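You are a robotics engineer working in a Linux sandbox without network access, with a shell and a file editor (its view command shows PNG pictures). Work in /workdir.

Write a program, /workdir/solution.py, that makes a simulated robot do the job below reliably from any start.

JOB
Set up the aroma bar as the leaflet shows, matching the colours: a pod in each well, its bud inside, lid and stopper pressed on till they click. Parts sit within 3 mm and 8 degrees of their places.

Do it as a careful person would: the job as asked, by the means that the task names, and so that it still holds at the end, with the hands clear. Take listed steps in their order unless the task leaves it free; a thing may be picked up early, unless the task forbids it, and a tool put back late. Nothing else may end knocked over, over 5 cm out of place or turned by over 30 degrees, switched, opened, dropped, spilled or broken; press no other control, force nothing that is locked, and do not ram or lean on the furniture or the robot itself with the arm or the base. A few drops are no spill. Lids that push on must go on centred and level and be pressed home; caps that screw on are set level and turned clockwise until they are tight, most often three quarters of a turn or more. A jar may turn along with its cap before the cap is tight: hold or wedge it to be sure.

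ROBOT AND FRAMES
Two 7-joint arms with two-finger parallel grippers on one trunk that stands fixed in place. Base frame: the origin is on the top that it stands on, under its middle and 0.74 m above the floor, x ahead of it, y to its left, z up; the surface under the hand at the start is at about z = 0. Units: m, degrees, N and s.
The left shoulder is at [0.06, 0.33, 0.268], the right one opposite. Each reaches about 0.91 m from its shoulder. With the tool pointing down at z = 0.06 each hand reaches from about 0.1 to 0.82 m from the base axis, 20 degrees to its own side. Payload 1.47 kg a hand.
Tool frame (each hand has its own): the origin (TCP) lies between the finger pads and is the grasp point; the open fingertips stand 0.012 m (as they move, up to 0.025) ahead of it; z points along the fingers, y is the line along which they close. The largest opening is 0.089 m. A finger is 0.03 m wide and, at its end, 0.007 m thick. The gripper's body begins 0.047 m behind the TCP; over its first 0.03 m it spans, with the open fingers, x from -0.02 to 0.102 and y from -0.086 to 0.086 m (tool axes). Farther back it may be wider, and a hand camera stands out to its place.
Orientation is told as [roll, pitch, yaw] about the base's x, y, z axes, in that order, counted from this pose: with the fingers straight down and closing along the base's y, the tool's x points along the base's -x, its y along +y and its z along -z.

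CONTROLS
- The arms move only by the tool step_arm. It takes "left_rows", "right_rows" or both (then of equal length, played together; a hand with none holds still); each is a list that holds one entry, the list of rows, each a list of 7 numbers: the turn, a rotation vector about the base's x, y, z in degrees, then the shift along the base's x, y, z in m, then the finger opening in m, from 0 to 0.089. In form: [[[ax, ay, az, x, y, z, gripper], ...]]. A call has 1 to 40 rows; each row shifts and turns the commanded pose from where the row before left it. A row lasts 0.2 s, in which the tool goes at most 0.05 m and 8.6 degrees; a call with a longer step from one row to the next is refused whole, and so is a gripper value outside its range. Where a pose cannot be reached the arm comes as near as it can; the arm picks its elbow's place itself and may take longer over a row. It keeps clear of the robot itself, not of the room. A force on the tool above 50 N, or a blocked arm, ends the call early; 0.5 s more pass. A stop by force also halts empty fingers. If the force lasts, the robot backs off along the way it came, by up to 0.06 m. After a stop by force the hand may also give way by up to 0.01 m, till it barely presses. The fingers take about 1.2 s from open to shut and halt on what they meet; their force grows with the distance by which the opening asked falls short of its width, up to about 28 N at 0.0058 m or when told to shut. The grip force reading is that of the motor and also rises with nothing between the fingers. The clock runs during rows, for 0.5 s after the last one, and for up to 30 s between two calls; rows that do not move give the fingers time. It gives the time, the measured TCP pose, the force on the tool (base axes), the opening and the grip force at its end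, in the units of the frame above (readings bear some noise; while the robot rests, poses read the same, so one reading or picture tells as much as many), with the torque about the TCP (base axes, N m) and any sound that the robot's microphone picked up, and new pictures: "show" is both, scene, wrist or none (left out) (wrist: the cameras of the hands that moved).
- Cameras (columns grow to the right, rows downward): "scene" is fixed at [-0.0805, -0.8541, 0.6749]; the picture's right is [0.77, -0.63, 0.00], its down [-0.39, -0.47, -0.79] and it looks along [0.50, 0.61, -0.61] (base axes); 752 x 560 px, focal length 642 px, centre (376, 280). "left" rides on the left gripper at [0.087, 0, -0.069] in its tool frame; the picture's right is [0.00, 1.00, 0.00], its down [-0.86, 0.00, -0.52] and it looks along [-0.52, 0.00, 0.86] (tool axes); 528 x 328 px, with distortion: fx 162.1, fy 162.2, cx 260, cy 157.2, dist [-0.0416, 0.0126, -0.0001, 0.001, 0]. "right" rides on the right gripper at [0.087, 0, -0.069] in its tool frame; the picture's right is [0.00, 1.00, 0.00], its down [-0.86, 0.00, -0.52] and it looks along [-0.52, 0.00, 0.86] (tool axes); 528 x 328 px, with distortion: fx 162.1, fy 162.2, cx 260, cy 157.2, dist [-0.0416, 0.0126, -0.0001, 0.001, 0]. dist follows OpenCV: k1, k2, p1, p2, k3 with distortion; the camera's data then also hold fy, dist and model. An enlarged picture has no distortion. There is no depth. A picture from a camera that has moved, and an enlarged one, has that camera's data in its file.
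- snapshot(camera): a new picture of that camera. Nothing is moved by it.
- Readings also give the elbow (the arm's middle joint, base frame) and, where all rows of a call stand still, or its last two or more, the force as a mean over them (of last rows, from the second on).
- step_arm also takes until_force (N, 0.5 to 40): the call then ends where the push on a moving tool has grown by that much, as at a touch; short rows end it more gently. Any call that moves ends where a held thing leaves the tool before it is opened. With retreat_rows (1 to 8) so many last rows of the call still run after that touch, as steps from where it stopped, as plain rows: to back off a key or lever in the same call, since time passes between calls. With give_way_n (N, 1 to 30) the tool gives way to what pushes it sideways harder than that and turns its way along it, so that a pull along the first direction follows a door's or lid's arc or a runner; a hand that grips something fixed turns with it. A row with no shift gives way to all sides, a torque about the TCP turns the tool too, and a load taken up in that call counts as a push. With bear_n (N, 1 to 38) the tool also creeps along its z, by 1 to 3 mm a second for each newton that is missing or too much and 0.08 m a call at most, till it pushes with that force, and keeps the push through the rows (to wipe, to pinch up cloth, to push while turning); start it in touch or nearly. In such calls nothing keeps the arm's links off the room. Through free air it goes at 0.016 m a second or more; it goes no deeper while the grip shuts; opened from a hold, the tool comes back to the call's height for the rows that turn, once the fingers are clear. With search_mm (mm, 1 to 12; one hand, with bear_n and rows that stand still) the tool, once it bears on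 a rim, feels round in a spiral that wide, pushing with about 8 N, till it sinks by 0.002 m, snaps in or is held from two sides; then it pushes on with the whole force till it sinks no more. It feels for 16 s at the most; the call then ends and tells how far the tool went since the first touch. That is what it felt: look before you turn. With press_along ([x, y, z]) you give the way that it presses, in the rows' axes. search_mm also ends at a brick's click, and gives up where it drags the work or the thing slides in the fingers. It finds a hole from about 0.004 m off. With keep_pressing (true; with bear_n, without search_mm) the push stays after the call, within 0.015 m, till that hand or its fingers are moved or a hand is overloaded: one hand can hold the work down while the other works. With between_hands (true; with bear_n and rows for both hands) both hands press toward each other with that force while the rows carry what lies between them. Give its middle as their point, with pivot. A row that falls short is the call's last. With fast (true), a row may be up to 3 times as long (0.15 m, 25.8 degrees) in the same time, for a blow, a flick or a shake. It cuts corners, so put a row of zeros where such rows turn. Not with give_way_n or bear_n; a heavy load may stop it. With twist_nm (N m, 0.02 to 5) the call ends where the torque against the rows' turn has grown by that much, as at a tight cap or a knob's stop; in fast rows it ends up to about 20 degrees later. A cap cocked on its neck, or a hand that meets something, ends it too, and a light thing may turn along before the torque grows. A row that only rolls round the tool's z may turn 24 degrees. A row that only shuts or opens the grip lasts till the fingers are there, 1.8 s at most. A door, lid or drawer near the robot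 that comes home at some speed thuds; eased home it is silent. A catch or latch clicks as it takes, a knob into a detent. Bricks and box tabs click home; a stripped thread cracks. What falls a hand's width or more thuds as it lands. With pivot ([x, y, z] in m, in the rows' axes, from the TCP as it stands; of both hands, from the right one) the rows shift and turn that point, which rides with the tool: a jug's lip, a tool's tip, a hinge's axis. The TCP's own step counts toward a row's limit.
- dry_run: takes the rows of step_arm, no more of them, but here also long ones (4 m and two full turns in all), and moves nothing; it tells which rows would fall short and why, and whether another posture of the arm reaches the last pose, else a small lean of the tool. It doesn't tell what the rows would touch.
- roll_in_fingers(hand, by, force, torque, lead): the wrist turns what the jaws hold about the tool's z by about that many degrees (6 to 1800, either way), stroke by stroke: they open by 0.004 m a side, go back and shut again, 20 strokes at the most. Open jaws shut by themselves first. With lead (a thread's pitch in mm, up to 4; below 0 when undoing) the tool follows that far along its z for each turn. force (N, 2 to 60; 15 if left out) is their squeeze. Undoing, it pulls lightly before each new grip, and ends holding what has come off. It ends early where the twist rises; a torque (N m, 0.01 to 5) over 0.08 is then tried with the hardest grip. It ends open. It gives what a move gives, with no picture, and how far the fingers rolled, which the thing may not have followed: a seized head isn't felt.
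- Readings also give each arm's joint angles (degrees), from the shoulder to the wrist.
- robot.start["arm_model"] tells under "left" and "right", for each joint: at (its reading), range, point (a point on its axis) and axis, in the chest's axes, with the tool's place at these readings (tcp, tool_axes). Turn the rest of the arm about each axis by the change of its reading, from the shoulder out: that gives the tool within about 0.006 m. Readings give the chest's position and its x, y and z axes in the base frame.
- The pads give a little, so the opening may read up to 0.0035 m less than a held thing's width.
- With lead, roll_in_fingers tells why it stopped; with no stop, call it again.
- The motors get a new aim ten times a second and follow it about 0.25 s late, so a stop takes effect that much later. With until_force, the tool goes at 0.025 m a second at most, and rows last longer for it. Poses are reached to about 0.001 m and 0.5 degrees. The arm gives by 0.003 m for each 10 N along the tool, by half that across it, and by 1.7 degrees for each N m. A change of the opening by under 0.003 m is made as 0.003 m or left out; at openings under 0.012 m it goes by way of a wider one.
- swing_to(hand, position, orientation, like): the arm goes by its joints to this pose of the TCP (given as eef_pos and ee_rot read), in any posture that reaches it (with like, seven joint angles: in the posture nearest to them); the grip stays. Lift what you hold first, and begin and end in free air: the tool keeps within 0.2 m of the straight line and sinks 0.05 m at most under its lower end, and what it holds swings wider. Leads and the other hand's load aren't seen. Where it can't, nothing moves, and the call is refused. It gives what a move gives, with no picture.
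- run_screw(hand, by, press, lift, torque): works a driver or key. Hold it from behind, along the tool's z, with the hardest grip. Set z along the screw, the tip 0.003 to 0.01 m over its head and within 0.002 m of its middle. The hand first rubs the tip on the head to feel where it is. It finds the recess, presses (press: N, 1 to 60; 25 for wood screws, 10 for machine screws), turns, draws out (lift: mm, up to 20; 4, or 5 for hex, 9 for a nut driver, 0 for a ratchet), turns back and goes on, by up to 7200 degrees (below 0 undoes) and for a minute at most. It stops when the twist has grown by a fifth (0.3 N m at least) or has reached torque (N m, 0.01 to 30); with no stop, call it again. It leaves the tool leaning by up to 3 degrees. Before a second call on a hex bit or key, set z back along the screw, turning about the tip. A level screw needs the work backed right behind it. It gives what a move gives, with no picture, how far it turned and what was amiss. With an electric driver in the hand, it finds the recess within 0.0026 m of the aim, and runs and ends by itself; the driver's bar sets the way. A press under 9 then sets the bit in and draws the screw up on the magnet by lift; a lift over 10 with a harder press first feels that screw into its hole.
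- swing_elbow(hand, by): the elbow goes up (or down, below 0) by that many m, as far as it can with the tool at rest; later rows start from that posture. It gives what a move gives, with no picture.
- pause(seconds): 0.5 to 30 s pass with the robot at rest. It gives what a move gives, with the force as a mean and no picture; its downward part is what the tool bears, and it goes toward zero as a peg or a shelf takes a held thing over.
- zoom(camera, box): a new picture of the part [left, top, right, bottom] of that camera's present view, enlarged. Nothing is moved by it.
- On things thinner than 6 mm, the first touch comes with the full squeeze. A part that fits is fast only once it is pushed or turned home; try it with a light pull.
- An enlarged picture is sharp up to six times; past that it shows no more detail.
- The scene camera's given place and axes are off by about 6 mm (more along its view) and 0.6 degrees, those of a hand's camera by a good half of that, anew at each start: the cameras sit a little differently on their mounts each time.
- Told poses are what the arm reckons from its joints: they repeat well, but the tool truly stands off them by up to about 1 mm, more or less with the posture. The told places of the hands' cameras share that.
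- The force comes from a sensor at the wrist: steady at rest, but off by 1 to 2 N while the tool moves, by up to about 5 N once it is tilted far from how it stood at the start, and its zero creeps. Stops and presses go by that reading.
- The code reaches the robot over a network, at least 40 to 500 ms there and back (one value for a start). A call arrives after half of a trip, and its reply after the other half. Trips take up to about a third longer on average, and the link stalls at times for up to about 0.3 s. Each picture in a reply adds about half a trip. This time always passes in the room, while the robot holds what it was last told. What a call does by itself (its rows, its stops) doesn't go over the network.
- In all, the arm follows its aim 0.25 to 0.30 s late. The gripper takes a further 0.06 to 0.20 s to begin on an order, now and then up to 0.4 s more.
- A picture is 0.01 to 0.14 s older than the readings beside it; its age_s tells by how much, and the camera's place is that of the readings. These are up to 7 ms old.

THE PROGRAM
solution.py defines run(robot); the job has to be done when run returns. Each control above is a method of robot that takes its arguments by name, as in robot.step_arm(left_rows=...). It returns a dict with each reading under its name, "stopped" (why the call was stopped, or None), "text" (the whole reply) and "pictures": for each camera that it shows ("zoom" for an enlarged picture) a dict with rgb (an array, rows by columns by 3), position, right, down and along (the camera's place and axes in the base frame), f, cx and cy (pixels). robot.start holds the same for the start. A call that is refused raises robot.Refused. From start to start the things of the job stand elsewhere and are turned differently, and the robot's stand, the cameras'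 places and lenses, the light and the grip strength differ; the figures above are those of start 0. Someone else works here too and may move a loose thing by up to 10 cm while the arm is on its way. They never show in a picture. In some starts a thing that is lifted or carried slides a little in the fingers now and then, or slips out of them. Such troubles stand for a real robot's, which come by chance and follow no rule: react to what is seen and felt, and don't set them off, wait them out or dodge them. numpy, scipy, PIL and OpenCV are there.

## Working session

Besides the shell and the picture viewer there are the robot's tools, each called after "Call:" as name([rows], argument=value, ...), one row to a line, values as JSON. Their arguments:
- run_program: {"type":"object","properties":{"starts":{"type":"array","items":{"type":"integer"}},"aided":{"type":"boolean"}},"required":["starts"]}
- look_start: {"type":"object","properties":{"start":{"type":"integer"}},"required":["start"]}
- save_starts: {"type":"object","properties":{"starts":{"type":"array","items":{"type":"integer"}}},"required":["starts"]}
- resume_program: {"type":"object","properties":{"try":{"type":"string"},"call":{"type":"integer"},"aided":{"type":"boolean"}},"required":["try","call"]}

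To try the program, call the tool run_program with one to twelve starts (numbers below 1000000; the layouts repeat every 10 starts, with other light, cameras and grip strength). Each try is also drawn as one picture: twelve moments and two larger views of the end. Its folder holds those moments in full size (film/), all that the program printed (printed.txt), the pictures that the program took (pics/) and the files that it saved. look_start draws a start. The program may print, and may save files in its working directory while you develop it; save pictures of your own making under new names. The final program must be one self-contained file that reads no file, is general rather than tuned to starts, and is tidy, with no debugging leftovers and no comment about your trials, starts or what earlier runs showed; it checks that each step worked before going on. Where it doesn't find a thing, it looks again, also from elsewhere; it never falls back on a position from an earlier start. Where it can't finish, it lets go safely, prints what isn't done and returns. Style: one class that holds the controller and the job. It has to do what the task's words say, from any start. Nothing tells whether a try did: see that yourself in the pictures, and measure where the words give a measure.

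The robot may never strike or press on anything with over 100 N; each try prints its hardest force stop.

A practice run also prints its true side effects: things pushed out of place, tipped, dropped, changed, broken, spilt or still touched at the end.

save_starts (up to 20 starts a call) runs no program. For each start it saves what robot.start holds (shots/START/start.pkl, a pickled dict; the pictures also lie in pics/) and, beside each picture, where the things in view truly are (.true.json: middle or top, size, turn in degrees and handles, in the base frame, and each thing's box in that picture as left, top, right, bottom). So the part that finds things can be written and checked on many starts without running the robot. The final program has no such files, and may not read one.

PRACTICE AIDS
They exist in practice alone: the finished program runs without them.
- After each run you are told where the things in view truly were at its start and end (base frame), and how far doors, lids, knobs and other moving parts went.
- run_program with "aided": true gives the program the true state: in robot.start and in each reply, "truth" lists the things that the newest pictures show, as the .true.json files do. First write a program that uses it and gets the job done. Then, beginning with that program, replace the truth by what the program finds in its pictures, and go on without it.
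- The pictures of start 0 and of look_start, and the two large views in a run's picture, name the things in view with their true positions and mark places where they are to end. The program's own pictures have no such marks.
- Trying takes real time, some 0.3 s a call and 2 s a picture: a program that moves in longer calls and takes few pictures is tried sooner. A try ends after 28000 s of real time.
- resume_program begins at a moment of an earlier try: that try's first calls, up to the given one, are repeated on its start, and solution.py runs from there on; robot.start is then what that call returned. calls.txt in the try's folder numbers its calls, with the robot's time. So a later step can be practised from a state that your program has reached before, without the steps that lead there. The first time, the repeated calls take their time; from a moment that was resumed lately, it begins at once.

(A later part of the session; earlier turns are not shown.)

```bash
                lean = self.turn([1, 0, 0], 90 - LEAFLET_LEAN)
                middle = self.on_flat(name, lean @ [0, LEAFLET_FACE / 2, -0.05])
                found.append((middle, frame @ lean, (LEAFLET_HALF + 0.005, LEAFLET_FACE / 2 + 0.01, 0.055)))
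            elif name == "dish":
                x, y, z = SLABS[name]
                found.append((self.on_flat(name, [0, 0, 0]), frame, (x, y, DISH_FLOOR)))
                for side in (-1, 1):
                    found.append((self.on_flat(name, [side * (x - 0.003), 0, z]), frame, (0.003, y, z)))
                    found.append((self.on_flat(name, [0, side * (y - 0.003), z]), frame, (x, 0.003, z)))
            else:
                found.append((self.on_flat(name, [0, 0, SLABS[name][2]]), frame, SLABS[name]))
        for part in self.parts:
            pose = self.seat_of(part) if part.placed else part.pose
            if pose and part is not without:
                found.append((pose.centre, self.frame_of(pose.axis), (part.shape.radius, part.shape.half)))
        return found

    def robot_solids(self):
        """The trunk's foot, plate and mast, and the arms' columns."""
        level, mast = np.eye(3), self.turn([0, 1, 0], -15)
        found = [(np.array([-0.005, 0, 0.04]), level, (0.055, 0.04)),
                 (np.array([-0.02, 0, 0.088]), level, (0.095, 0.028, 0.011)),
                 (0.1 * UP + 0.4 * mast[:, 2], mast, (0.025, 0.4))]
        for arm in self.arms.values():
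            x, y, _ = arm.point[0]
            found += [(np.array([x, y, 0.16]), level, (0.055, 0.16)), (np.array([x, y, 0]), level, (0.066, 0.012))]
        return found

    @staticmethod
    def distance(points, solids):
        """Distance from each point to the nearest solid, below 0 inside it."""
        nearest = np.full(points.shape[:-1], np.inf)
        for middle, frame, half in solids:
            local = np.abs((points - middle) @ frame)
            if len(half) == 2:
                local = np.stack([np.hypot(local[..., 0], local[..., 1]), local[..., 2]], -1)
            over = local - half
            nearest = np.minimum(nearest, np.linalg.norm(np.maximum(over, 0), axis=-1) + np.minimum(over.max(-1), 0))
        return nearest

    def clearance(self, hand, joints, tcps, frames, balls, without=None):
        """The least gap between the arm, with these balls at its tool, and everything else."""
        other = next(name for name in HANDS if name != hand)
        middles, radii = self.arm_balls(other, self.joints(other)[None])
        things = self.solids(without) + [(m, np.eye(3), (r, 0.8 * r)) for m, r in zip(middles[0], radii)]
        tool = tcps[:, None] + balls[:, :3] @ frames.transpose(0, 2, 1)
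        gaps = self.distance(tool, things + self.robot_solids()) - balls[:, 3]
        over_table = (tool[..., 2] - balls[:, 3])[:, balls[:, 3] > 0.01]
        links, radii = self.arm_balls(hand, joints)
        link_gaps = self.distance(links, things + self.robot_solids()[:3]) - radii
        return np.concatenate([gaps, over_table, link_gaps, links[..., 2] - radii], 1).min(1)

    def best_choice(self, hand, stages, start=None, extra=0.0):
        """The cheapest of several ways to pass through some stages, or None.

        A stage is (TCPs, tool frames, opening, the part that may be touched), one pose a choice.
        """
        cost = np.zeros(len(stages[0][0])) + extra
        if start is None:
            start = self.joints(hand)
            cost += 0.0 if hand == self.hand else 0.6
        for tcps, frames, opening, without in stages:
            joints, strain = self.postures(hand, tcps, frames)
            gap = self.clearance(hand, joints, tcps, frames, self.hand_balls(opening), without)
            cost += strain + np.where(gap > 0, 2 * np.maximum(0, 1 - gap / 0.015), np.inf)
            cost += np.abs(joints - start).max(1) / 240
            start = joints
            if not np.isfinite(cost).any():
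                return None
        best = int(np.argmin(cost))
        return Record(hand=hand, index=best, cost=cost[best], joints=joints[best],
                      poses=[(tcps[best], frames[best]) for tcps, frames, _, _ in stages])

    @staticmethod
    def cheapest(choices):
        return min(filter(None, choices), key=lambda choice: choice.cost, default=None)

    def safe_height(self):
        """The height above which fingers and loads pass over all but the leaflet."""
        tops = [part.shape.seat + part.shape.half for part in self.parts if part.placed]
        return max(tops + [0.05]) + 0.012

    # ---------------------------------------------------------------- moving

    def tool_pose(self, hand):
        turned = Rotation.from_euler("xyz", self.state[f"{hand}_ee_rot"], degrees=True).as_matrix()
        return np.array(self.state[f"{hand}_eef_pos"]), turned @ TOOL_DOWN

    def joints(self, hand):
        return np.array(self.state[f"{hand}_joint angles"])

    def reading(self, name):
        return np.array(self.state[f"{self.hand}_{name}"])

    def take_reply(self, reply, target):
        """Keeps a move's readings, raises if the load is lost, and tells why the move ended early."""
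        self.state.update(reply)
        self.clicked |= any(sound in str(reply.get("heard")) for sound in ("snap", "click"))
        ended = reply["stopped"] or ("out of reach" if "out of reach" in reply["text"] else "")
        self.aim[self.hand] = self.reading("eef_pos") if ended else np.array(target, float)
        if self.held and not self.holds(self.held.part):
            part, self.held = self.held.part, None
            part.pose = Record(centre=np.append(self.reading("eef_pos")[:2], part.shape.half), axis=UP)
            raise RuntimeError("it slipped out of the fingers")
        return ended

    def holds(self, part):
        if part.kind == "bud":
            return self.reading("grip_force") > 0.5 or self.reading("width") > self.opening[self.hand] + 0.0008
        return self.reading("width") > self.opening[self.hand] + 0.003

    def set_opening(self, opening):
        self.opening[self.hand] = opening = float(np.clip(opening, 0, FULL_OPENING))
        reply = self.robot.step_arm(**{f"{self.hand}_rows": [[[0, 0, 0, 0, 0, 0, opening]]]})
        self.take_reply(reply, self.aim[self.hand])

    def shift(self, target, stride=0.02, **stops):
        """Moves the tool straight to a point and tells why it ended early, if it did."""
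        for _ in range(3):
            way = target - self.aim[self.hand]
            count = int(np.clip(np.ceil(np.linalg.norm(way) / stride), 1, 40))
            rows = [[0, 0, 0, *(way / count).tolist(), self.opening[self.hand]]] * count
            ended = self.take_reply(self.robot.step_arm(**{f"{self.hand}_rows": [rows]}, **stops), target)
            if "left the tool" not in ended:
                break
        return ended

    def swing(self, tcp, frame, joints):
        orientation = Rotation.from_matrix(frame @ TOOL_DOWN).as_euler("xyz", degrees=True)
        for _ in range(3):
            reply = self.robot.swing_to(hand=self.hand, position=tcp.tolist(),
                                        orientation=orientation.tolist(), like=joints.tolist())
            ended = self.take_reply(reply, tcp)
            if "left the tool" not in ended:
                break
        if ended:
            raise RuntimeError(f"the arm was stopped on its way ({ended})")

    def load_balls(self):
        """The balls of the hand as it is now, with what it holds."""
        balls = self.hand_balls(max(self.opening[self.hand], float(self.reading("width"))))
        return np.vstack([balls, self.part_balls(self.held.part, self.held)]) if self.held else balls

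    def lifted(self, tcps, frames, balls, least=0.0):
        """The TCPs raised until all the balls are at a safe height, and by at least so much."""
        lowest = (tcps[..., 2:] + frames[..., 2, :] @ balls[:, :3].T - balls[:, 3]).min(-1)
        return tcps + np.multiply.outer(np.maximum(self.safe_height() - lowest, least), UP)

    def rise(self, least=0.0):
        tcp, frame = self.aim[self.hand], self.tool_pose(self.hand)[1]
        target = self.lifted(tcp, frame, self.load_balls(), least)
        if target[2] > tcp[2] + 0.002:
            self.shift(target)

    def leg(self, start, end):
        """Short joint swings, at an even climb, from one (TCP, frame, joints) to another; None if blocked."""
        count = int(np.ceil(max(np.linalg.norm(end[0] - start[0]) / 0.3, abs(end[2][0] - start[2][0]) / 60, 1)))
        stops = [end]
        if count > 1:
            _, _, tcps, frames = self.chain(self.hand, np.linspace(start[2], end[2], count + 1)[1:-1])
            tcps[:, 2] = np.linspace(start[0][2], end[0][2], count + 1)[1:-1]
            joints, strain = self.postures(self.hand, tcps, frames)
            if not np.isfinite(strain).all():
                return None
            stops = list(zip(tcps, frames, joints)) + stops
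        corners = [start[2]] + [stop[2] for stop in stops]
        path = np.vstack([np.linspace(a, b, int(np.abs(b - a).max() / 2.5) + 3) for a, b in zip(corners, corners[1:])])
        _, _, tcps, frames = self.chain(self.hand, path)
        balls = self.load_balls()
        gap = self.clearance(self.hand, path, tcps, frames, balls, self.held and self.held.part)
        too_low = (self.lifted(tcps, frames, balls) - tcps)[:, 2]
        clear = gap.min() > min(0.008, gap[0] - 0.003, max(gap[-1], 0) - 0.003)
        return stops if clear and too_low.max() < max(too_low[0], too_low[-1]) + 0.008 else None

    def detours(self, tcp, frame):
        """Free poses (TCP, frame, joints) above a pose or at a middling reach, to go round things."""
        foot = self.arms[self.hand].point[0] * [1, 1, 0]
        outward = (tcp - foot) * [1, 1, 0]
        reach = np.linalg.norm(outward)
        level = self.tool_frame(self.heading_of(frame[:, 1]) - 90)
        poses = [(tcp + 0.05 * UP, frame)]
        for radius, height in product((np.clip(reach, 0.3, 0.6), 0.28, 0.42), (tcp[2] + 0.01, 0.2, HIGH)):
            poses.append((foot + outward * radius / reach + height * UP, level))
        tcps, frames = map(np.array, zip(*poses))
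        joints, strain = self.postures(self.hand, tcps, frames)
        gap = self.clearance(self.hand, joints, tcps, frames, self.load_balls(), self.held and self.held.part)
        return [pose for pose, free in zip(zip(tcps, frames, joints), np.isfinite(strain) & (gap > 0.01)) if free]

    def travel(self, tcp, frame):
        """Takes the working hand to a pose in free air by the shortest clear way."""
        self.rise()
        start = (*self.tool_pose(self.hand), self.joints(self.hand))
        end = (tcp, frame, self.postures(self.hand, tcp[None], frame[None])[0][0])

        def routes():
            yield [start, end]
            ways = [[start, *filter(None, pair), end]
                    for pair in product([None] + self.detours(*start[:2]), [None] + self.detours(tcp, frame))]
            yield from sorted(ways[1:], key=lambda way: sum(
                0.05 + np.linalg.norm((b[0] - a[0]) * [1, 1, 2]) for a, b in zip(way, way[1:])))

        for route in routes():
            legs = []
            for a, b in zip(route, route[1:]):
                legs.append(self.leg(a, b))
                if not legs[-1]:
                    break
            else:
                for stop in sum(legs, []):
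                    self.swing(*stop)
                return
        raise RuntimeError("there is no clear way for the arm")

    def outward_pose(self, bearing, reach, pitch=0.0):
        """A high pose of the working hand, camera outward; bearings count toward the arm's own side."""
        bearing *= HANDS[self.hand]
        tcp = self.arms[self.hand].point[0] * [1, 1, 0] + self.turn(UP, bearing) @ [reach, 0, HIGH]
        return tcp, self.tool_frame(bearing + 180, pitch)

    def park(self):
        self.travel(*self.outward_pose(70, 0.42))

    def use(self, hand):
        """Makes this the working hand, once the other is out of its way."""
        if self.hand not in (None, hand):
            self.park()
        self.hand = hand

    # ---------------------------------------------------------------- pictures

    @staticmethod
    def picture_axes(picture):
        return np.column_stack([picture["right"], picture["down"], picture["along"]])

    def look(self, point=None, radius=None):
        """An enlarged picture of the surroundings of a point, or of all that lies ahead of the fingers."""
        lens = self.lenses[self.hand]
        if point is None:
            half = lens.size / 3
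            middle = np.array([lens.size[0] / 2, 0])
        else:
            tcp, frame = self.tool_pose(self.hand)
            local = lens.axes.T @ (frame.T @ (point - tcp) - lens.place)
            flat = local[:2] / local[2]
            spread = flat @ flat
            middle = lens.middle + lens.f * flat * (1 + lens.radial[0] * spread + lens.radial[1] * spread ** 2)
            half = lens.size * min(lens.f * radius * np.sqrt(1 + spread) / local[2] / lens.size[1], 0.5)
        middle = np.clip(middle, half, lens.size - half)
        box = np.round(np.r_[middle - half, middle + half]).astype(int).tolist()
        return self.view_of(self.hand, self.robot.zoom(camera=self.hand, box=box)["pictures"]["zoom"])

    def view_of(self, hand, picture):
        rgb = cv2.GaussianBlur(np.asarray(picture["rgb"], np.float32) / 255, (0, 0), 0.7)
        return Record(hand=hand, place=np.array(picture["position"]), axes=self.picture_axes(picture),
                      f=picture["f"], middle=np.array([picture["cx"], picture["cy"]]) - 0.5,
                      size=np.array(rgb.shape[1::-1]), hsv=cv2.cvtColor(rgb, cv2.COLOR_RGB2HSV), layers={})

    def layer(self, view, name):
        """How much each pixel has of a colour, of whiteness or of fine detail."""
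        if name not in view.layers:
            hue, saturation, value = cv2.split(view.hsv)
            if name == "white":
                layer = np.log(value * (1 - saturation) + 0.05)
            elif name == "detail":
                layer = cv2.morphologyEx(np.log(value + 0.1), cv2.MORPH_GRADIENT, np.ones((3, 3), np.uint8))
            else:
                middle, width = HUES[name]
                off = np.abs((hue - middle + 180) % 360 - 180)
                layer = np.clip(3 * (1 - off / width), 0, 1) * saturation * value / (value + 0.06)
            view.layers[name] = layer.astype(np.float32)
        return view.layers[name]

    def camera(self, view):
        """Place and axes of the camera that took a view, its mounting error allowed for."""
        error = self.mount_error[view.hand]
        return view.place + view.axes @ error[:3], view.axes @ cv2.Rodrigues(error[3:])[0]

    def project(self, view, points):
        """Pixels of points, and whether each lies in the picture."""
        place, axes = self.camera(view)
        local = (points - place) @ axes
        pixels = view.middle + view.f * local[..., :2] / np.maximum(local[..., 2:], 0.01)
        return pixels, (local[..., 2] > 0.01) & ((pixels >= 0) & (pixels <= view.size - 1)).all(-1)

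    def sample(self, view, name, points):
        """A layer's values at points of the room; NaN outside the picture."""
        pixels, seen = self.project(view, points)
        index = np.rint(pixels * seen[..., None]).astype(np.int32)
        return np.where(seen, self.layer(view, name)[index[..., 1], index[..., 0]], np.nan)

    # ---------------------------------------------------------------- fitting outlines

    def pieces(self, part, from_above=True):
        """Convex coloured pieces (layer, points, 1) and holes (layer, points, -1) of a part or the plinth."""
        if part is None:
            corners = np.array([(x, y, 0) for x, y in product((-1, 1), repeat=2)]) * [*LABEL_HALF, 0]
            return [(colour, corners + [x, LABEL_Y, PLINTH_TOP], 1) for colour, x in WELLS.items()]
        pieces = [(part.layer, self.rings(profile), 1) for profile in part.shape.outline]
        if part.kind == "lid":
            window = self.rings([(LID_WINDOW, part.shape.half if from_above else LID_UNDERSIDE)])
            pieces.append((part.layer, window, -1))
        return pieces

    def outlines(self, view, part, centre, frame):
        """For each piece: its layer, the corners of its outline in the room and in the picture, its sign."""
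        found = []
        for name, points, sign in self.pieces(part, (view.place - centre) @ frame[:, 2] > 0):
            points = points @ frame.T + centre
            pixels = self.project(view, points)[0].astype(np.float32)
            hull = cv2.convexHull(pixels, returnPoints=False)[:, 0]
            found.append((name, points[hull], pixels[hull], sign))
        return found

    def edges(self, view, part, centre, frame, span):
        """Looks across the expected outline, up to span either way, for where the colour ends.

        Gives the outline's points, the direction in the room that moves each across the outline,
        how far along that the edge was seen, and how clear the edge is (0 to 1).
        """
        place, axes = self.camera(view)
        outlines = self.outlines(view, part, centre, frame)
        found = []
        for name, corners, pixels, sign in outlines:
            sides = np.roll(pixels, -1, 0) - pixels
            run = np.r_[0, np.cumsum(np.linalg.norm(sides, axis=1) + 1e-6)]
            scale = view.f / max((corners.mean(0) - place) @ axes[:, 2], 0.02)
            count = int(np.clip(run[-1] / scale / 0.0015, 12, 72))
            at = np.interp((np.arange(count) + 0.5) / count * run[-1], run, np.arange(len(run)))
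            side, share = at.astype(int), at[:, None] % 1
            points = corners[side] * (1 - share) + np.roll(corners, -1, 0)[side] * share
            normals = sign * self.unit(sides[side] @ [[0, -1], [1, 0]])
            spots, seen = self.project(view, points)
            for other_name, _, other, other_sign in outlines:
                if other is not pixels and other_name == name and sign > 0 and other_sign > 0:
                    seen &= [cv2.pointPolygonTest(other, spot, False) < 0 for spot in spots.tolist()]
            steps = np.linspace(-1, 1, 33) * (span * scale + 2)
            grid = (spots[:, None] + steps[:, None] * normals[:, None]).astype(np.float32)
            before, after = (cv2.remap(self.layer(view, name), grid + way * normals[:, None].astype(np.float32), None,
                                       cv2.INTER_LINEAR, borderMode=cv2.BORDER_REPLICATE) for way in (-1.5, 1.5))
            drop = np.maximum(before - after, 0)
            peak = np.argmax(drop * (1 - 0.6 * np.linspace(-1, 1, 33) ** 2), 1)
            near = drop ** 4 * (np.abs(steps - steps[peak, None]) < 2.5) + 1e-12
            offsets = (near * steps).sum(1) / near.sum(1)
            depth = (points - place) @ axes[:, 2]
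            across = np.c_[normals, -(normals * (spots - view.middle)).sum(1) / view.f] @ axes.T
            clarity = np.clip((drop[np.arange(count), peak] - 0.05) / 0.1, 0, 1)
            found.append([values[seen] for values in (points, across, offsets * depth / view.f, clarity)])
        return [np.concatenate(values) for values in zip(*found)]

    def fit(self, views, part, centre, frame, slack, spans=(0.006, 0.004, 0.002, 0.0015), calibrate=False):
        """Fits the outline of a part (None: the plinth's labels) to views.

        slack is how far the pose may be off: along x, y, z (m) and about x, y, z (degrees). With
        calibrate, the working hand's camera mounting is fitted too. Gives middle, frame and, for
        each view, the share of the outline that lies on an edge.
        """
        prior = np.r_[slack[:3], np.radians(slack[3:]), [0.004] * 3, [0.008] * 3] * np.repeat([1, calibrate], 6)
        prior = 1 / np.maximum(prior, 1e-7) ** 2
        roughness = 0.0015 if part and part.kind == "bud" else 0.0004
        moved = np.r_[np.zeros(6), self.mount_error[self.hand] if calibrate else np.zeros(6)]
        for span in spans:
            slopes, misses, clarities, limits = [], [], [], []
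            for view in views:
                place, axes = self.camera(view)
                points, across, miss, clarity = self.edges(view, part, centre, frame, span)
                slopes.append(np.c_[across, np.cross(points - centre, across),
                                    -across @ axes, -np.cross(points - place, across) @ axes])
                misses.append(miss)
                clarities.append(clarity)
                limits.append(roughness + 0.7 * np.linalg.norm(centre - place) / view.f)
            slope, miss, clarity = np.vstack(slopes), np.concatenate(misses), np.concatenate(clarities)
            step = np.zeros(12)
            for width in (span, span / 2, span / 4):
                weight = clarity / (1 + ((miss - slope @ step) / max(width, roughness)) ** 2) ** 2 / 0.001 ** 2
                step = np.linalg.solve(slope.T * weight @ slope + np.diag(prior),
                                       slope.T @ (weight * miss) - prior * moved)
            moved += step
            centre, frame = centre + step[:3], cv2.Rodrigues(step[3:6])[0] @ frame
            if calibrate:
                self.mount_error[self.hand] = moved[6:].copy()
        shares = [np.sum(clarity * np.exp(-0.5 * ((miss - slope @ step) / limit) ** 2)) / max(len(miss), 20)
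                  for slope, miss, clarity, limit in zip(slopes, misses, clarities, limits)]
        return centre, frame, np.array(shares)

    def overlap(self, view, part, centre, frame):
        """How well a part's colour fills its outline and stays out of the surroundings (0 to 1)."""
        outlines = self.outlines(view, part, centre, frame)
        rim = int(np.clip(0.005 * view.f / np.linalg.norm(centre - view.place), 3, 40))
        pixels = np.vstack([outline[2] for outline in outlines])
        low = np.clip(pixels.min(0) - rim, 0, view.size).astype(int)
        high = np.clip(pixels.max(0) + rim + 1, 0, view.size).astype(int)
        if (high - low).min() < 3:
            return 0.0
        drawn, around = np.zeros((2, *(high - low)[::-1]), np.uint8)
        area = 0.0
        for _, _, corners, sign in outlines:
            polygon = [np.rint((corners - low) * 8).astype(np.int32)]
            cv2.fillPoly(drawn, polygon, int(sign > 0), shift=3)
            cv2.fillPoly(around, polygon, 1, shift=3)
            cv2.polylines(around, polygon, True, 1, 2 * rim, shift=3)
            area += sign * cv2.contourArea(corners)
        coloured = self.layer(view, part.layer)[low[1]:high[1], low[0]:high[0]] > 0.2
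        both = np.sum(drawn & coloured)
        return both / (max(drawn.sum(), 0.75 * area, 1) + np.sum(around & coloured) - both)

    # ---------------------------------------------------------------- finding things

    def probes(self, name, inset):
        """Pairs of points on a flat thing, as (layer, points where it is high, points where it is low)."""
        def border(x, y, z=0.0):
            long, short = np.linspace(-0.85, 0.85, 6), (-0.6, 0.0, 0.6)
            spots = [(t, s) for s in (-1, 1) for t in long] + [(s, t) for s in (-1, 1) for t in short]
            return np.c_[np.array(spots) * [x, y], np.full(len(spots), z)], np.c_[np.trunc(spots), np.zeros(len(spots))]

        if name == "plinth":
            pairs = []
            for colour, x in WELLS.items():
                label, out = border(*LABEL_HALF)
                label, out = label[::2] + [x, LABEL_Y, PLINTH_TOP], out[::2]
                well = [self.rings([(radius, PLINTH_TOP)], 4) @ self.turn(UP, 45) + [x, WELL_Y, 0]
                        for radius in (0.018, 0.045)]
                pairs.append((colour, np.vstack([label - 0.003 * out, well[0]]), np.vstack([label + 0.004 * out, well[1]])))
            return pairs
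        if name == "leaflet":
            lean = self.turn([1, 0, 0], 90 - LEAFLET_LEAN)
            edge, out = border(LEAFLET_HALF, LEAFLET_FACE / 2)
            edge, out = (edge + [0, LEAFLET_FACE / 2, 0]) @ lean.T, out @ lean.T
            return [("white", edge - inset * out, edge + inset * out)]
        x, y, z = SLABS[name]
        edge, out = border(x, y, 2 * z)
        if name == "dish":
            return [("detail", edge - 0.002 * out, edge + 0.012 * out)]
        return [("wood", edge - inset * out, edge + (inset + 0.004) * out)]

    def find_flat(self, name, views, spots, yaws):
        """The pose (x, y, yaw) of the plinth, dish, block or leaflet that fits best, and its score."""
        def scores(poses, inset):
            frames, total, seen = self.turn(UP, poses[:, 2]).transpose(0, 2, 1), 0.0, 0.0
            origins = (poses * [1, 1, 0])[:, None]
            pairs = self.probes(name, inset)
            for layer, high, low in pairs:
                high, low = high @ frames + origins, low @ frames + origins
                for view in views:
                    contrast = np.clip((self.sample(view, layer, high) - self.sample(view, layer, low)) / 0.3, -1, 1)
                    total = total + np.nansum(contrast, 1) / contrast.shape[1] / len(pairs)
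                    seen = seen + np.isfinite(contrast).mean(1) / len(pairs)
            return total / (seen + 0.15 * len(views))

        poses = np.array([(x, y, yaw) for (x, y), yaw in product(spots, yaws)])
        rough = np.concatenate([scores(chunk, 0.02) for chunk in np.array_split(poses, len(poses) // 4000 + 1)])
        poses = poses[np.argsort(-rough)[:24]]
        moves = np.array(list(product((0, -1, 1), repeat=3))) * [1, 1, 350]
        for step in (0.012, 0.008, 0.006, 0.004, 0.003, 0.002, 0.001):
            trials = poses[:, None] + moves * step
            score = scores(trials.reshape(-1, 3), max(1.3 * step, 0.005)).reshape(len(poses), -1)
            poses = trials[np.arange(len(poses)), score.argmax(1)]
        return poses[score.max(1).argmax()], score.max()

    @staticmethod
    def grid(middle, half, step):
        """Spots (x, y) in a rectangle."""
        xs, ys = (np.arange(-h, h + step / 2, step) for h in np.broadcast_to(half, 2))
        return np.array(list(product(xs, ys))) + middle[:2]

    def fit_plinth(self, views, pose, calibrate=False):
        """The plinth's pose fitted to its labels, and the share of their outlines seen in each view."""
        spans = (0.008, 0.006, 0.004, 0.003, 0.002, 0.0015)
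        centre, frame, shares = self.fit(views, None, pose * [1, 1, 0], self.turn(UP, pose[2]),
                                         (0.02, 0.02, 0, 0, 0, 10), spans, calibrate)
        return np.append(centre[:2], self.heading_of(frame[:, 0])), shares

    def track_plinth(self):
        """Finds the plinth again from where the hand is, and tells how far it has moved."""
        old = self.flats["plinth"]
        pose, shares = self.fit_plinth([self.look(self.on_flat("plinth", [0, -0.02, PLINTH_TOP]), 0.13)], old)
        if shares[0] < 0.45:
            views = [self.look(self.on_flat("plinth", [0, 0, 0]), 1.0)]
            pose, _ = self.find_flat("plinth", views, self.grid(old, 0.13, 0.01), old[2] + np.arange(-45, 46, 5))
            pose, shares = self.fit_plinth(views, pose)
            if shares[0] < 0.35:
                raise RuntimeError("the plinth is not where it was")
        self.flats["plinth"] = pose
        return np.linalg.norm(pose[:2] - old[:2]) + 0.1 * abs(np.sin(np.radians(pose[2] - old[2])))

    def blobs(self, views, layer, smallest, largest, height):
        """Places where a patch of one colour and of about this size is seen, those that most views agree on first."""
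        rays = []
        for view in views:
            place, axes = self.camera(view)
            mask = (self.layer(view, layer) > 0.22).astype(np.uint8)
            for contour in cv2.findContours(mask, cv2.RETR_EXTERNAL, cv2.CHAIN_APPROX_SIMPLE)[0]:
                middle, sides, _ = cv2.minAreaRect(contour)
                way = axes @ np.append((middle - view.middle) / view.f, 1)
                depth = (height - place[2]) / min(way[2], -0.1)
                if min(sides) > 3 and smallest < max(sides) * depth / view.f < largest:
                    rays.append((view, place, self.unit(way), place + depth * way))
        places = [ray[3] for ray in rays]
        for (view_a, a, along_a, _), (view_b, b, along_b, _) in combinations(rays, 2):
            if view_a is not view_b and along_a @ along_b < 0.98:
                s, t = np.linalg.lstsq(np.c_[along_a, -along_b], b - a, rcond=None)[0]
                on_a, on_b = a + s * along_a, b + t * along_b
                if np.linalg.norm(on_a - on_b) < 0.015 and -0.015 < on_a[2] < 0.1:
                    places.append((on_a + on_b) / 2)
        votes = [sum(np.exp(-(np.linalg.norm(np.cross(spot - place, way)) / 0.01) ** 2) for _, place, way, _ in rays)
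                 for spot in places]
        found = []
        for index in np.argsort(votes)[::-1]:
            spot = places[index]
            in_reach = min(np.linalg.norm(spot[:2] - arm.point[0, :2]) for arm in self.arms.values()) < 0.9
            if in_reach and all(np.linalg.norm(spot - other.centre) > 0.015 for other in found):
                found.append(Record(centre=spot, votes=votes[index]))
        return found

    def support_gap(self, part, centre, axis):
        """How far a part in this pose would hang over (or sink into) the nearest surface under it."""
        levels = [0.0]
        for middle, frame, half in self.solids(part):
            level = middle[2] + (half[-1] if abs(frame[2, 2]) > 0.7 else half[0])
            if self.distance(np.append(centre[:2], middle[2]), [(middle, frame, half)]) < 0:
                levels.append(level)
        return min((centre[2] - self.rest_height(part, axis) - level for level in levels), key=abs)

    def match(self, part, views, centre, axis, slack):
        """A part's pose fitted from a guess, with a score from 0 to 1."""
        views = [view for view in views if self.project(view, centre)[1]]
        if not views:
            return Record(centre=centre, axis=axis, score=0.0)
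        views = sorted(views, key=lambda view: np.linalg.norm(view.place - centre))[:4]
        centre, frame, shares = self.fit(views, part, centre, self.frame_of(axis), slack)
        scores = [(share + self.overlap(view, part, centre, frame)) / 2 for view, share in zip(views, shares)]
        return Record(centre=centre, axis=frame[:, 2], score=np.mean(sorted(scores)[-2:]))

    def settle(self, part, views, pose):
        """The pose made level and set on its support, if it is close to that and fits as well so."""
        tilt = 90 * np.round(self.tilt_of(pose.axis) / 90)
        axis = self.turn(UP, self.heading_of(pose.axis)) @ self.turn([0, 1, 0], tilt) @ UP
        gap = self.support_gap(part, pose.centre, axis)
        if abs(tilt - self.tilt_of(pose.axis)) < 25 and abs(gap) < 0.006:
            rested = self.match(part, views, pose.centre - gap * UP, axis, (0.01, 0.01, 0, 0, 0, 20))
            if rested.score > pose.score - 0.08:
                return Record(centre=rested.centre, axis=rested.axis, score=max(rested.score, pose.score))
        doubt = min(abs(self.support_gap(part, pose.centre, pose.axis)) * 15, 0.1)
        sunk = max(0, self.rest_height(part, pose.axis) - pose.centre[2] - 0.005)
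        return Record(centre=pose.centre, axis=pose.axis, score=pose.score - 0.02 - doubt - 15 * sunk)

    def find_part(self, part, views):
        """The best fitting pose of a loose part in some views, whichever way up it lies; None if unseen."""
        shape = part.shape
        coloured = np.mean([shape.outline[0][0][1], shape.outline[0][-1][1]])
        size = 2 * max(shape.radius, shape.half)
        axes = [UP, -UP, *self.turn(UP, np.arange(0, 360, 45.0))[:, :, 0]]
        if part.kind == "bud":
            axes = axes[1:6]
        found = []
        for blob in self.blobs(views, part.layer, 0.55 * size, 1.9 * size, 0.012)[:8]:
            guesses = [self.match(part, views, blob.centre - coloured * axis, axis, (0.02, 0.02, 0.02, 15, 15, 30))
                       for axis in axes]
            best = max(guess.score for guess in guesses)
            for guess in guesses:
                if guess.score > max(best - 0.12, 0.4):
                    found.append(self.settle(part, views, guess))
                    found[-1].score -= 0.1 * max(0, min(len(views), 1.5) - blob.votes)
        found = [pose for pose in found if not self.is_print(part, pose)]
        best = max(found, key=lambda pose: pose.score + self.glass_seen(part, views, pose), default=None)
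        return best if best and best.score > 0.45 else None

    def glass_seen(self, part, views, pose):
        """A small bonus for detail where a pod's clear rim would be; the foot alone looks alike both ways up."""
        if part.kind != "pod":
            return 0.0
        rim = self.rings([(0.0225, 0.024), (0.0255, 0.023)]) @ self.frame_of(pose.axis).T + pose.centre
        detail = np.concatenate([self.sample(view, "detail", rim) for view in views])
        return 0.5 * np.mean(np.minimum(np.nan_to_num(detail), 0.15))

    def is_print(self, part, pose):
        """Whether what was seen is a picture on the leaflet, or a well or label of the plinth."""
        if "leaflet" in self.flats:
            frame = self.turn(UP, self.flats["leaflet"][2])
            x, y, z = frame.T @ (pose.centre - self.on_flat("leaflet", [0, 0, 0]))
            if abs(x) < LEAFLET_HALF and z * np.tan(np.radians(LEAFLET_LEAN)) - 0.006 < y < 0.3:
                return True
        plinth = (self.on_flat("plinth", [0, 0, 0.02]), self.turn(UP, self.flats["plinth"][2]), (0.15, 0.058, 0.06))
        sunk = pose.centre[2] - self.rest_height(part, pose.axis) < 0.013
        return bool(sunk and self.distance(pose.centre, [plinth]) < -0.005)

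    def survey(self):
        """Looks the whole table over from above with both hands and maps what is on it."""
        views = []
        for hand in sorted(HANDS, key=lambda hand: hand != self.hand):
            self.use(hand)
            self.rise()
            self.set_opening(0.014)
            for bearing, reach, pitch in ((-75, 0.38, 0), (-35, 0.42, 10), (-5, 0.56, 10), (30, 0.5, 10), (70, 0.42, 0)):
                self.travel(*self.outward_pose(bearing, reach, pitch))
                views.append(self.look())
        self.map_table(views)

    def map_table(self, views):
        everywhere = self.grid(np.array([0.4, 0.0]), (0.5, 0.7), 0.025)
        middles = [blob.centre[:2] for blob in self.blobs(views, "orange", 0.03, 0.15, PLINTH_TOP)[:12]]
        spots = np.vstack([self.grid(middle, 0.04, 0.02) for middle in middles] or [everywhere])
        pose, score = self.find_flat("plinth", views, spots, np.arange(0, 360, 8))
        if score < 0.2:
            raise RuntimeError("the plinth was not found")
        self.flats["plinth"] = pose
        for name, yaws, least in (("leaflet", np.arange(-200, 21, 8), 0.2), ("block", np.arange(0, 180, 20), 0.25)):
            pose, score = self.find_flat(name, views, everywhere, yaws)
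            if score > least:
                self.flats[name] = pose
        for part in self.parts:
            if not part.placed:
                part.pose = self.find_part(part, views)
        buds = [part.pose.centre for part in self.parts if part.kind == "bud" and part.pose and not part.placed]
        near = self.flats.get("dish", np.median(buds, 0) if buds else None)
        if near is not None:
            pose, score = self.find_flat("dish", views, self.grid(near, 0.1, 0.008), np.arange(0, 180, 6))
            if score > 0.2:
                self.flats["dish"] = pose
        self.clutter = []
        for colour in WELLS:
            for blob in self.blobs(views, colour, 0.04, 0.13, 0.03):
                if blob.votes > 1.3 and self.distance(blob.centre, self.solids()) > 0.03:
                    self.clutter.append(blob.centre[:2])
        if self.table is None:
            known = [part.pose.centre[:2] for part in self.parts if part.pose]
            known += [pose[:2] for pose in self.flats.values()] + [arm.point[0, :2] for arm in self.arms.values()]
            self.table = cv2.convexHull(np.array(known, np.float32))

    def viewpoints(self, hand, point, angles, height, yaws=YAWS, part=None):
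        """The cheapest poses, all turned alike, that show a point at these angles off the tool's axis."""
        lens, choices = self.lenses[hand], []
        for pitch in (0, 15, -15, 30, -30):
            frames = self.tool_frame(yaws, pitch)
            low = self.lifted(np.tile(point, (len(yaws), 1)), frames, self.hand_balls(FULL_OPENING), height)
            stages, hidden = [], 0.0
            for angle in angles:
                sight = frames @ self.turn([0, 1, 0], -np.clip(angle + pitch, 0, 50)) @ UP
                rise = low[:, 2] + (frames @ lens.place)[:, 2] - point[2]
                cameras = point + sight * (rise / sight[:, 2])[:, None]
                stages.append((cameras - frames @ lens.place, frames, FULL_OPENING, None))
                line = point - sight[:, None] * np.linspace(0.02, 0.14, 13)[:, None]
                gap = self.distance(line, self.solids(part) + self.robot_solids()).min(1)
                hidden = hidden + np.clip(1 - gap / 0.025, 0, 1.5)
            choices.append(self.best_choice(hand, stages, extra=hidden + abs(pitch) / 10))
            if choices[-1] and choices[-1].cost < 3:
                break
        return self.cheapest(choices)

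    def calibrate(self):
        """Finds how the working hand's camera sits on its mount, from views of the plinth from all sides."""
        for _ in range(3):
            if self.hand in self.calibrated:
                return
            self.set_opening(FULL_OPENING)
            shoulder = self.arms[self.hand].point[0]
            labels = [self.on_flat("plinth", [x, LABEL_Y, PLINTH_TOP]) for x in WELLS.values()]
            outward = self.heading_of(labels[1] - shoulder) + 180
            views = []
            for turned, height in ((-120, 0.1), (-40, 0.17), (40, 0.09), (120, 0.15)):
                yaws = outward + turned + np.array([0.0, -15, 15, -30, 30])
                choices = (self.viewpoints(self.hand, labels[index], [angle], height, yaws)
                           for index, angle in product((1, 0, 2), (18, 0, 35)))
                choice = next(filter(None, choices), None)
                if choice:
                    self.travel(*choice.poses[0])
                    views.append(self.look(labels[1], 0.12))
            if len(views) < 2:
                break
            old = self.flats["plinth"]
            pose, _ = self.find_flat("plinth", views[-1:], self.grid(old, 0.12, 0.01), old[2] + np.arange(-40, 41, 5))
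            self.flats["plinth"], shares = self.fit_plinth(views, pose, calibrate=True)
            if shares.min() > 0.4:
                break
            self.mount_error[self.hand] = np.zeros(6)
        self.calibrated.add(self.hand)

    def inspect(self, part, point, hands):
        """Two close views of a point, one from above and one aslant."""
        choice = self.cheapest(self.viewpoints(hand, point, (8, 42), 0.06, part=part) for hand in hands)
        if not choice:
            return []
        self.use(choice.hand)
        self.calibrate()
        self.rise()
        if self.opening[self.hand] < FULL_OPENING:
            self.set_opening(FULL_OPENING)
        views = []
        for pose in choice.poses:
            self.travel(*pose)
            views.append(self.look(point, part.shape.radius + 0.03))
        return views

    def locate(self, part):
        """Finds a loose part's exact pose: where it was last seen, else round there, else anywhere."""
        for wider in ("around", "everywhere", None):
            if part.pose:
                move = self.plan_to_seat(part)
                views = self.inspect(part, part.pose.centre, [move.hand] if move else HANDS)
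                pose = self.find_part(part, views)
                if pose and pose.score > 0.55:
                    part.pose = pose
                    return
            if wider == "around" and part.pose:
                self.shift(self.aim[self.hand] + 0.05 * UP)
                part.pose = self.find_part(part, [self.look(part.pose.centre, 1.0)])
            elif wider == "everywhere":
                self.survey()
        raise RuntimeError("it was not found")

    # ---------------------------------------------------------------- planning grips

    def grip_spot(self, part, axis, limits, bias):
        """Where in the tool frame a part's middle is best held, or None.

        axis is the part's axis in the tool frame. Each limit is the upward direction in that frame
        and how far below the part's middle the fingertips' corners may then reach. bias moves the
        part toward one edge of the pads.
        """
        spots = self.grid(np.zeros(2), 0.025, 0.0005)
        spots = np.c_[spots[:, 0], np.zeros(len(spots)), spots[:, 1]]
        for up, reach in limits:
            spots = spots[FINGER_HALF_WIDTH * abs(up[0]) + part.shape.radius * abs(up[1]) + spots @ up <= reach + 1e-6]
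        if not len(spots):
            return None
        wall = spots[:, None] + np.linspace(*part.shape.wall, 25)[:, None] * axis
        inside = np.minimum(FINGER_HALF_WIDTH - np.abs(wall[..., 0]), np.minimum(-wall[..., 2], 0.034 + wall[..., 2]))
        hold = np.sqrt(np.clip(inside / 0.008, 0, 1)).mean(1)
        best = np.argmax(hold - (100 if bias else 3) * np.abs(spots[:, 0] - bias))
        return spots[best] + self.tip_length(2 * part.shape.radius) * UP if hold[best] > 0.15 else None

    def put_choice(self, hand, part, grips, goal, start=None, yaws=YAWS, extra=0.0):
        """The best turn about the vertical for setting a part's middle at a goal.

        grips are (tool frame, the part in that frame); all of them have to be possible there.
        """
        stages = []
        for frame, held in grips:
            frames = self.turn(UP, yaws) @ frame
            tcps = goal - frames @ held.centre
            opening = 2 * part.shape.radius + 0.01
            balls = np.vstack([self.hand_balls(opening), self.part_balls(part, held)])
            stages += [(self.lifted(tcps, frames, balls, 0.02), frames, opening, part),
                       (tcps + 0.004 * UP, frames, opening, part)]
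        return self.best_choice(hand, stages, start, extra)

    def plan_move(self, part, tilt, reach, goals):
        """The cheapest grip with which a hand can take a part and set it, with its axis at this tilt, on a goal.

        goals gives each hand's possible places for the part's middle.
        """
        pose, shape = part.pose, part.shape
        change = tilt - self.tilt_of(pose.axis)
        heading = self.heading_of(pose.axis)
        on_end = abs(pose.axis[2]) > (0.95 if abs(change) < 20 else 0.998)
        yaws = heading + (YAWS if on_end else np.array([0.0, 180.0]))
        if abs(change) < 20:
            pitches = (0, 10, -10, 20, -20, 30, -30)
        else:
            pitches = [side * share * abs(change) for share in (0.39, 0.33, 0.45) for side in (-1, 1)]
        best = None
        for (rank, pitch), bias, play in product(enumerate(pitches), (0, 0.008, -0.008), (0.016, 0.008)):
            base = (rank + 1) // 2 * 1.2 + 2.0 * bool(bias) + 2.0 * (play < 0.01)
            if best and base + 1.0 > best.cost:
                continue
            set_down = self.tool_frame(yaws, pitch)
            if on_end and abs(change) >= 20:
                frames = self.tool_frame(yaws, pitch - np.sign(pitch) * abs(change))
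            else:
                frames = self.turn(self.frame_of(pose.axis)[:, 1], -change) @ set_down
            axis = frames[0].T @ pose.axis
            limits = [(frame[2], self.rest_height(part, pose.axis) - 0.0025) for frame in frames]
            spot = self.grip_spot(part, axis, limits + [(set_down[0][2], reach)], bias)
            if spot is None:
                continue
            opening = 2 * shape.radius + play + 0.003 * (part.kind == "bud")
            tcps = pose.centre - frames @ spot
            balls = np.vstack([self.hand_balls(opening), self.part_balls(part, Record(centre=spot, axis=axis))])
            stages = [(self.lifted(tcps, frames, balls, 0.04), frames, opening, part),
                      (tcps + 0.025 * UP, frames, opening, part), (tcps, frames, opening, part)]
            for hand in goals:
                take = self.best_choice(hand, stages, extra=base)
                if not take:
                    continue
                take.opening, take.set_down = opening, set_down[take.index]
                take.held = Record(part=part, centre=spot, axis=frames[take.index].T @ pose.axis)
                take.next_grip = self.righting_grip(part, take.set_down @ take.held.axis)
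                for goal in goals[hand]:
                    put = self.put_choice(hand, part, [(take.set_down, take.held)] + take.next_grip, goal, take.joints)
                    if put:
                        take.goal, take.cost = goal, take.cost + put.cost
                        best = self.cheapest([best, take])
                        break
        return best

    def righting_grip(self, part, axis):
        """The grip (in a list) that will stand a part up from its side; none if it is not to lie so."""
        if part.shape.tilt or abs(axis[2]) > 0.7:
            return []
        frame = self.tool_frame(self.heading_of(axis), 55)
        return [(frame, Record(centre=self.tip_length(2 * part.shape.radius) * UP - 0.006 * frame[2], axis=frame.T @ axis))]

    def release_point(self, part):
        """Where a part's middle is when it is let go; the fingers do not fit into a pod."""
        centre = self.seat_of(part).centre
        if part.kind == "bud":
            centre[2] = POD_RIM + part.shape.reach + 0.0015
        return centre

    def plan_to_seat(self, part):
        if abs(self.tilt_of(part.pose.axis) - part.shape.tilt) >= 20:
            return None
        return self.plan_move(part, part.shape.tilt, part.shape.reach, {hand: [self.release_point(part)] for hand in HANDS})

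    def free_spots(self, part, hands):
        """A few roomy places on the table, near the part, that these hands reach with ease."""
        spots = self.grid(np.array([0.4, 0.0]), (0.4, 0.7), 0.02)
        spots = spots[[cv2.pointPolygonTest(self.table, spot, False) > 0 for spot in spots.tolist()]]
        spots = np.c_[spots, np.zeros(len(spots))]
        room = self.distance(spots + 0.005 * UP, self.solids(part) + self.robot_solids())
        cost = np.linalg.norm(spots - part.pose.centre, axis=1) - 6 * np.minimum(room, 0.11)
        for hand in hands:
            reach = np.linalg.norm((spots - self.arms[hand].point[0])[:, :2], axis=1)
            cost += 8 * np.maximum(np.abs(reach - 0.46) - 0.16, 0)
        chosen = []
        for index in np.argsort(cost):
            if room[index] > part.shape.radius + 0.02 and all(np.linalg.norm(spots[index] - s) > 0.05 for s in chosen):
                chosen.append(spots[index])
        return chosen[:5]

    def plan_to_table(self, part):
        """A move to a free place: one that turns the part toward its right way up if possible, else a plain one."""
        now, wanted = self.tilt_of(part.pose.axis), part.shape.tilt
        if abs(now - wanted) > 115:
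            wanted = 105 if part.kind == "stopper" else 90
        for tilt in dict.fromkeys((wanted, 90 * round(now / 90))):
            height = self.rest_height(part, self.turn([0, 1, 0], tilt) @ UP)
            hand_over = abs(now - part.shape.tilt) < 20
            goals = {hand: [spot + height * UP for spot in self.free_spots(part, HANDS if hand_over else [hand])]
                     for hand in HANDS}
            move = self.plan_move(part, tilt, height - 0.002, goals)
            if move:
                return move
        raise RuntimeError("no hand can get hold of it")

    # ---------------------------------------------------------------- handling parts

    def take(self, part, move):
        """Picks a part up as planned, after a last look at it."""
        self.use(move.hand)
        self.calibrate()
        hover, frame = move.poses[0]
        self.travel(hover, frame)
        seen = self.match(part, [self.look(part.pose.centre, part.shape.radius + 0.025)],
                          part.pose.centre, part.pose.axis, (0.003, 0.003, 0, 0, 0, 0))
        if seen.score < 0.5 * part.pose.score or np.linalg.norm(seen.centre - part.pose.centre) > 0.005:
            raise RuntimeError("it is no longer where it was seen")
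        self.set_opening(move.opening)
        target = move.poses[-1][0]
        above = target + (2 * self.rest_height(part, part.pose.axis)) * UP
        if self.shift(above, until_force=6) or self.shift(target, 0.002 if part.kind == "bud" else 0.004, until_force=4):
            if self.reading("eef_pos")[2] > target[2] + 0.002:
                raise RuntimeError("the fingers met something on the way down")
        if part.kind == "bud":
            self.close_gently()
        else:
            self.set_opening(2 * part.shape.radius - 0.012)
        if not self.holds(part):
            self.set_opening(move.opening)
            raise RuntimeError("the fingers closed on nothing")
        tcp, frame = self.tool_pose(self.hand)
        self.held = Record(part=part, centre=frame.T @ (part.pose.centre - tcp) * [1, 0, 1], axis=move.held.axis)
        self.shift(hover, 0.015)

    def close_gently(self):
        """Closes on a bud in small steps until it is just held; a firm grip would crush it."""
        opening = 0.0205
        while opening > 0.012:
            self.set_opening(opening)
            force = self.reading("grip_force")
            if force > 2.0:
                return
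            if force > 0.6:
                self.set_opening(opening + 0.0035)
            opening -= 0.0012 if force > 0.6 else 0.003

    def check_grip(self):
        """Looks at the held part and allows for any slide in the fingers."""
        tcp, frame = self.tool_pose(self.hand)
        part, centre, axis = self.held.part, tcp + frame @ self.held.centre, frame @ self.held.axis
        views = [self.look(centre, max(part.shape.radius, part.shape.half) + 0.018)]
        seen = self.match(part, views, centre, axis, (0.001, 0.001, 0.003, 5, 5, 0))
        return Record(centre=frame.T @ (seen.centre - tcp), axis=frame.T @ seen.axis, score=seen.score)

    def lower(self, target):
        """Lowers the held part onto what is under it; tells how far above the target it came to rest."""
        above = target + 0.012 * UP
        if not self.shift(above, until_force=5):
            self.shift(above + (above - self.reading("eef_pos")) * [1, 1, 0])
            stride = 0.001 if self.held.part.kind == "bud" else 0.002
            self.shift(self.aim[self.hand] - 0.018 * UP, stride, until_force=3.5)
        return self.reading("eef_pos")[2] - target[2]

    def push(self, force, rest):
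        """Pushes down in small steps, giving way sideways, until a click or until the force is reached."""
        start = self.reading("eef_pos")
        for _ in range(16):
            load = self.reading("wrist_force") - rest
            if self.clicked or load[2] > force - 1 or self.reading("eef_pos")[2] < start[2] - 0.014:
                break
            step = np.append(np.clip(load[:2] * 0.00012, -0.001, 0.001), -min(0.003, (force - load[2]) * 0.0004))
            if self.shift(self.aim[self.hand] + step):
                break
        self.shift(self.reading("eef_pos"))

    def let_go(self):
        """Opens the fingers a little and lifts them clear."""
        part, (tcp, frame) = self.held.part, self.tool_pose(self.hand)
        part.pose = Record(centre=tcp + frame @ self.held.centre, axis=frame @ self.held.axis)
        self.held = None
        self.set_opening(2 * part.shape.radius + 0.012)
        self.rise(0.04)

    def set_on_table(self, part, move):
        put = self.put_choice(self.hand, part, [(move.set_down, self.held)] + move.next_grip, move.goal)
        if not put:
            raise RuntimeError("the free place cannot be reached")
        self.travel(*put.poses[0])
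        self.lower(put.poses[1][0])
        self.let_go()

    def set_in_place(self, part, move):
        """Carries the held part to the plinth, aims by a fresh look at that, and sets the part in."""
        for _ in range(4):
            yaws, extra = YAWS, 0.0
            if part.kind == "bud":
                yaws = YAWS + self.flats["plinth"][2] - self.heading_of(move.set_down @ self.held.axis)
                extra = 5.0 * (YAWS % 180 > 0)
            put = self.put_choice(self.hand, part, [(move.set_down, self.held)], self.release_point(part), None, yaws, extra)
            if not put:
                raise RuntimeError("its place cannot be reached with this grip")
            hover, frame = put.poses[0]
            self.travel(hover, frame)
            if self.track_plinth() < 0.005:
                break
        self.check_grip()
        target = self.release_point(part) - frame @ self.held.centre
        self.shift(np.append(target[:2], hover[2]))
        rest = self.reading("wrist_force")
        self.clicked = False
        if part.kind == "bud":
            self.shift(target, 0.003, until_force=3.5)
        else:
            self.lower(target)
            self.push(10 if part.kind in CLICKING else 6, rest)
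        self.let_go()

    def press_home(self, part):
        """Presses on a lid or stopper with the fingertips until it clicks."""
        opening = 0.02 if part.kind == "lid" else 0.0
        top = np.append(part.pose.centre[:2], part.shape.seat + part.shape.half)
        choices = []
        for pitch in (0, 10, -10, 20, -20, 30, -30):
            frames = self.tool_frame(YAWS, pitch)
            tcps = top - frames @ [-np.sign(pitch) * FINGER_HALF_WIDTH, 0, self.tip_length(opening)]
            stages = [(self.lifted(tcps, frames, self.hand_balls(opening), 0.02), frames, opening, part),
                      (tcps + 0.004 * UP, frames, opening, part)]
            choices.append(self.best_choice(self.hand, stages, extra=abs(pitch) / 8))
        choice = self.cheapest(choices)
        if not choice:
            raise RuntimeError("it cannot be reached for pressing")
        self.travel(*choice.poses[0])
        self.set_opening(opening)
        rest = self.reading("wrist_force")
        self.shift(choice.poses[1][0] - 0.008 * UP, 0.003, until_force=4)
        self.push(42, rest)
        self.rise(0.02)

    def seen_in_place(self, part):
        """Looks at a part's place and tells whether it sits there, or lies ready to be pressed home."""
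        views = self.inspect(part, self.seat_of(part).centre, [self.hand])
        seat = self.seat_of(part)
        if part.kind == "bud":
            pose = max((self.match(part, views, seat.centre, self.turn(UP, yaw) @ seat.axis, (0.005, 0.005, 0.003, 5, 5, 30))
                        for yaw in (0, 45, 90, 135)), key=lambda pose: pose.score)
            return pose
        pose = self.match(part, views, seat.centre, seat.axis, (0.003, 0.003, 0.003, 4, 4, 0))
        return pose

    def install(self, part):
        """Brings one part into its place, whatever it takes; tells whether that worked."""
        for _ in range(8):
            try:
                self.locate(part)
                move = self.plan_to_seat(part)
                if not move:
                    move = self.plan_to_table(part)
                    self.take(part, move)
                    self.set_on_table(part, move)
                    continue
                self.take(part, move)
                self.set_in_place(part, move)
                part.pose = self.seen_in_place(part)
                if part.kind in CLICKING and not self.clicked:
                    self.press_home(part)
                part.placed = self.clicked or part.kind not in CLICKING
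                if part.placed:
                    return
            except (RuntimeError, self.robot.Refused) as trouble:
                print(f"{part.name}: {trouble}")
                if self.held:
                    raise

    def prepare(self):
        """Lifts both hands above everything and moves the right one out of the way."""
        for self.hand in HANDS:
            self.shift(np.append(self.aim[self.hand][:2], HIGH), 0.04)
        tcp, frame = self.outward_pose(70, 0.42)
        self.swing(tcp, frame, self.postures(self.hand, tcp[None], frame[None])[0][0])
        self.hand = "left"

    def run(self):
        self.prepare()
        self.survey()
        for part in self.parts:
            self.install(part)
        self.park()


def run(robot):
    AromaBar(robot).run()
E
cat > dbg.py <<'E'


import time, pickle
TRUE={'pod':'aroma pod','bud':'sample bud','lid':'pod lid','stopper':'pod stopper','plinth':'aroma plinth','dish':'sample dish','block':'stopper block','leaflet':'leaflet'}
LOG=open('log.txt','w')
def log(*a): print(*a,file=LOG,flush=True)
print_=print
def print(*a,**k):
    print_(*a,**k)
    if not k: print_('PRINT',*a,file=LOG,flush=True)
def mm(v): return np.round(np.asarray(v)*1000,1).tolist()
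class Spy:
    def __init__(s,r): s._r=r;s.start=r.start;s.Refused=r.Refused;s.truth=r.start.get('truth') or [];s.n=0;s.t=0;s.pics=[]
    def __getattr__(s,name):
        def f(**k):
            try: r=getattr(s._r,name)(**k)
            except s._r.Refused as x:
                log('REFUSED',name,k,x);raise
            s.n+=1;s.t=r.get('clock',s.t)
            if r.get('truth'): s.truth=r['truth']
            if r.get('heard'): log(f'  [{s.n}] heard',r['heard'],[r[h+'_wrist_force'] for h in HANDS])
            if r['stopped'] and 'as was asked' not in r['stopped']: log(f'  [{s.n}] STOP',r['stopped'][:100],[(r[h+'_eef_pos'],r[h+'_width'],r[h+'_grip_force']) for h in HANDS])
            if 'out of reach' in r['text']: log(f'  [{s.n}] SHORT',[l for l in r['text'].split('\n') if 'out of reach' in l])
            if name=='zoom':
                p=dict(r['pictures']['zoom']);p['rgb']=cv2.imencode('.png',p['rgb'])[1]
                s.pics.append(dict(n=s.n,hand=k['camera'],pic=p,truth=r.get('truth'),tag=list(s.tags),mount=s.job.mount_error[k['camera']].copy(),flats=dict(s.job.flats),tool=s.job.tool_pose(k['camera']),held=s.job.held and (s.job.held.centre,s.job.held.axis)))
            return r
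        return f
def tag(fn):
    def g(s,*a,**k):
        s.robot.tags.append(fn.__name__+(':'+a[0].name if a and hasattr(a[0],'name') else ''))
        try: return fn(s,*a,**k)
        finally: s.robot.tags.pop()
    return g
class Dbg(AromaBar):
    def tr(s,kind,c):
        t=[x for x in s.robot.truth if x['name']==TRUE[kind]]
        return min(t,key=lambda x:np.linalg.norm(np.array(x['centre'])[:2]-c[:2])) if t else None
    def cmp(s,part,p):
        if not p: return 'None'
        t=s.tr(part.kind,p.centre)
        return f"{mm(p.centre)} tilt {s.tilt_of(p.axis):.0f} hd {s.heading_of(p.axis):.0f} sc {getattr(p,'score',0):.2f}"+(f" | err {mm(p.centre-t['centre'])} true tilt {t['tilt']} yaw {t['yaw']}" if t else '')
    def L(s,*a): log(f'[{s.robot.n} {s.robot.t:.0f}s]',*a)
    @tag
    def survey(s,*a,**k):
        t=time.process_time();super().survey(*a,**k);s.L('survey cpu %.1f'%(time.process_time()-t),{k:np.round(v,3).tolist() for k,v in s.flats.items()},np.round(s.clutter,2).tolist())
        for p in s.parts:
            if not p.placed: log('    sv',p.name,s.cmp(p,p.pose))
    @tag
    def calibrate(s):
        if s.hand in s.calibrated: return
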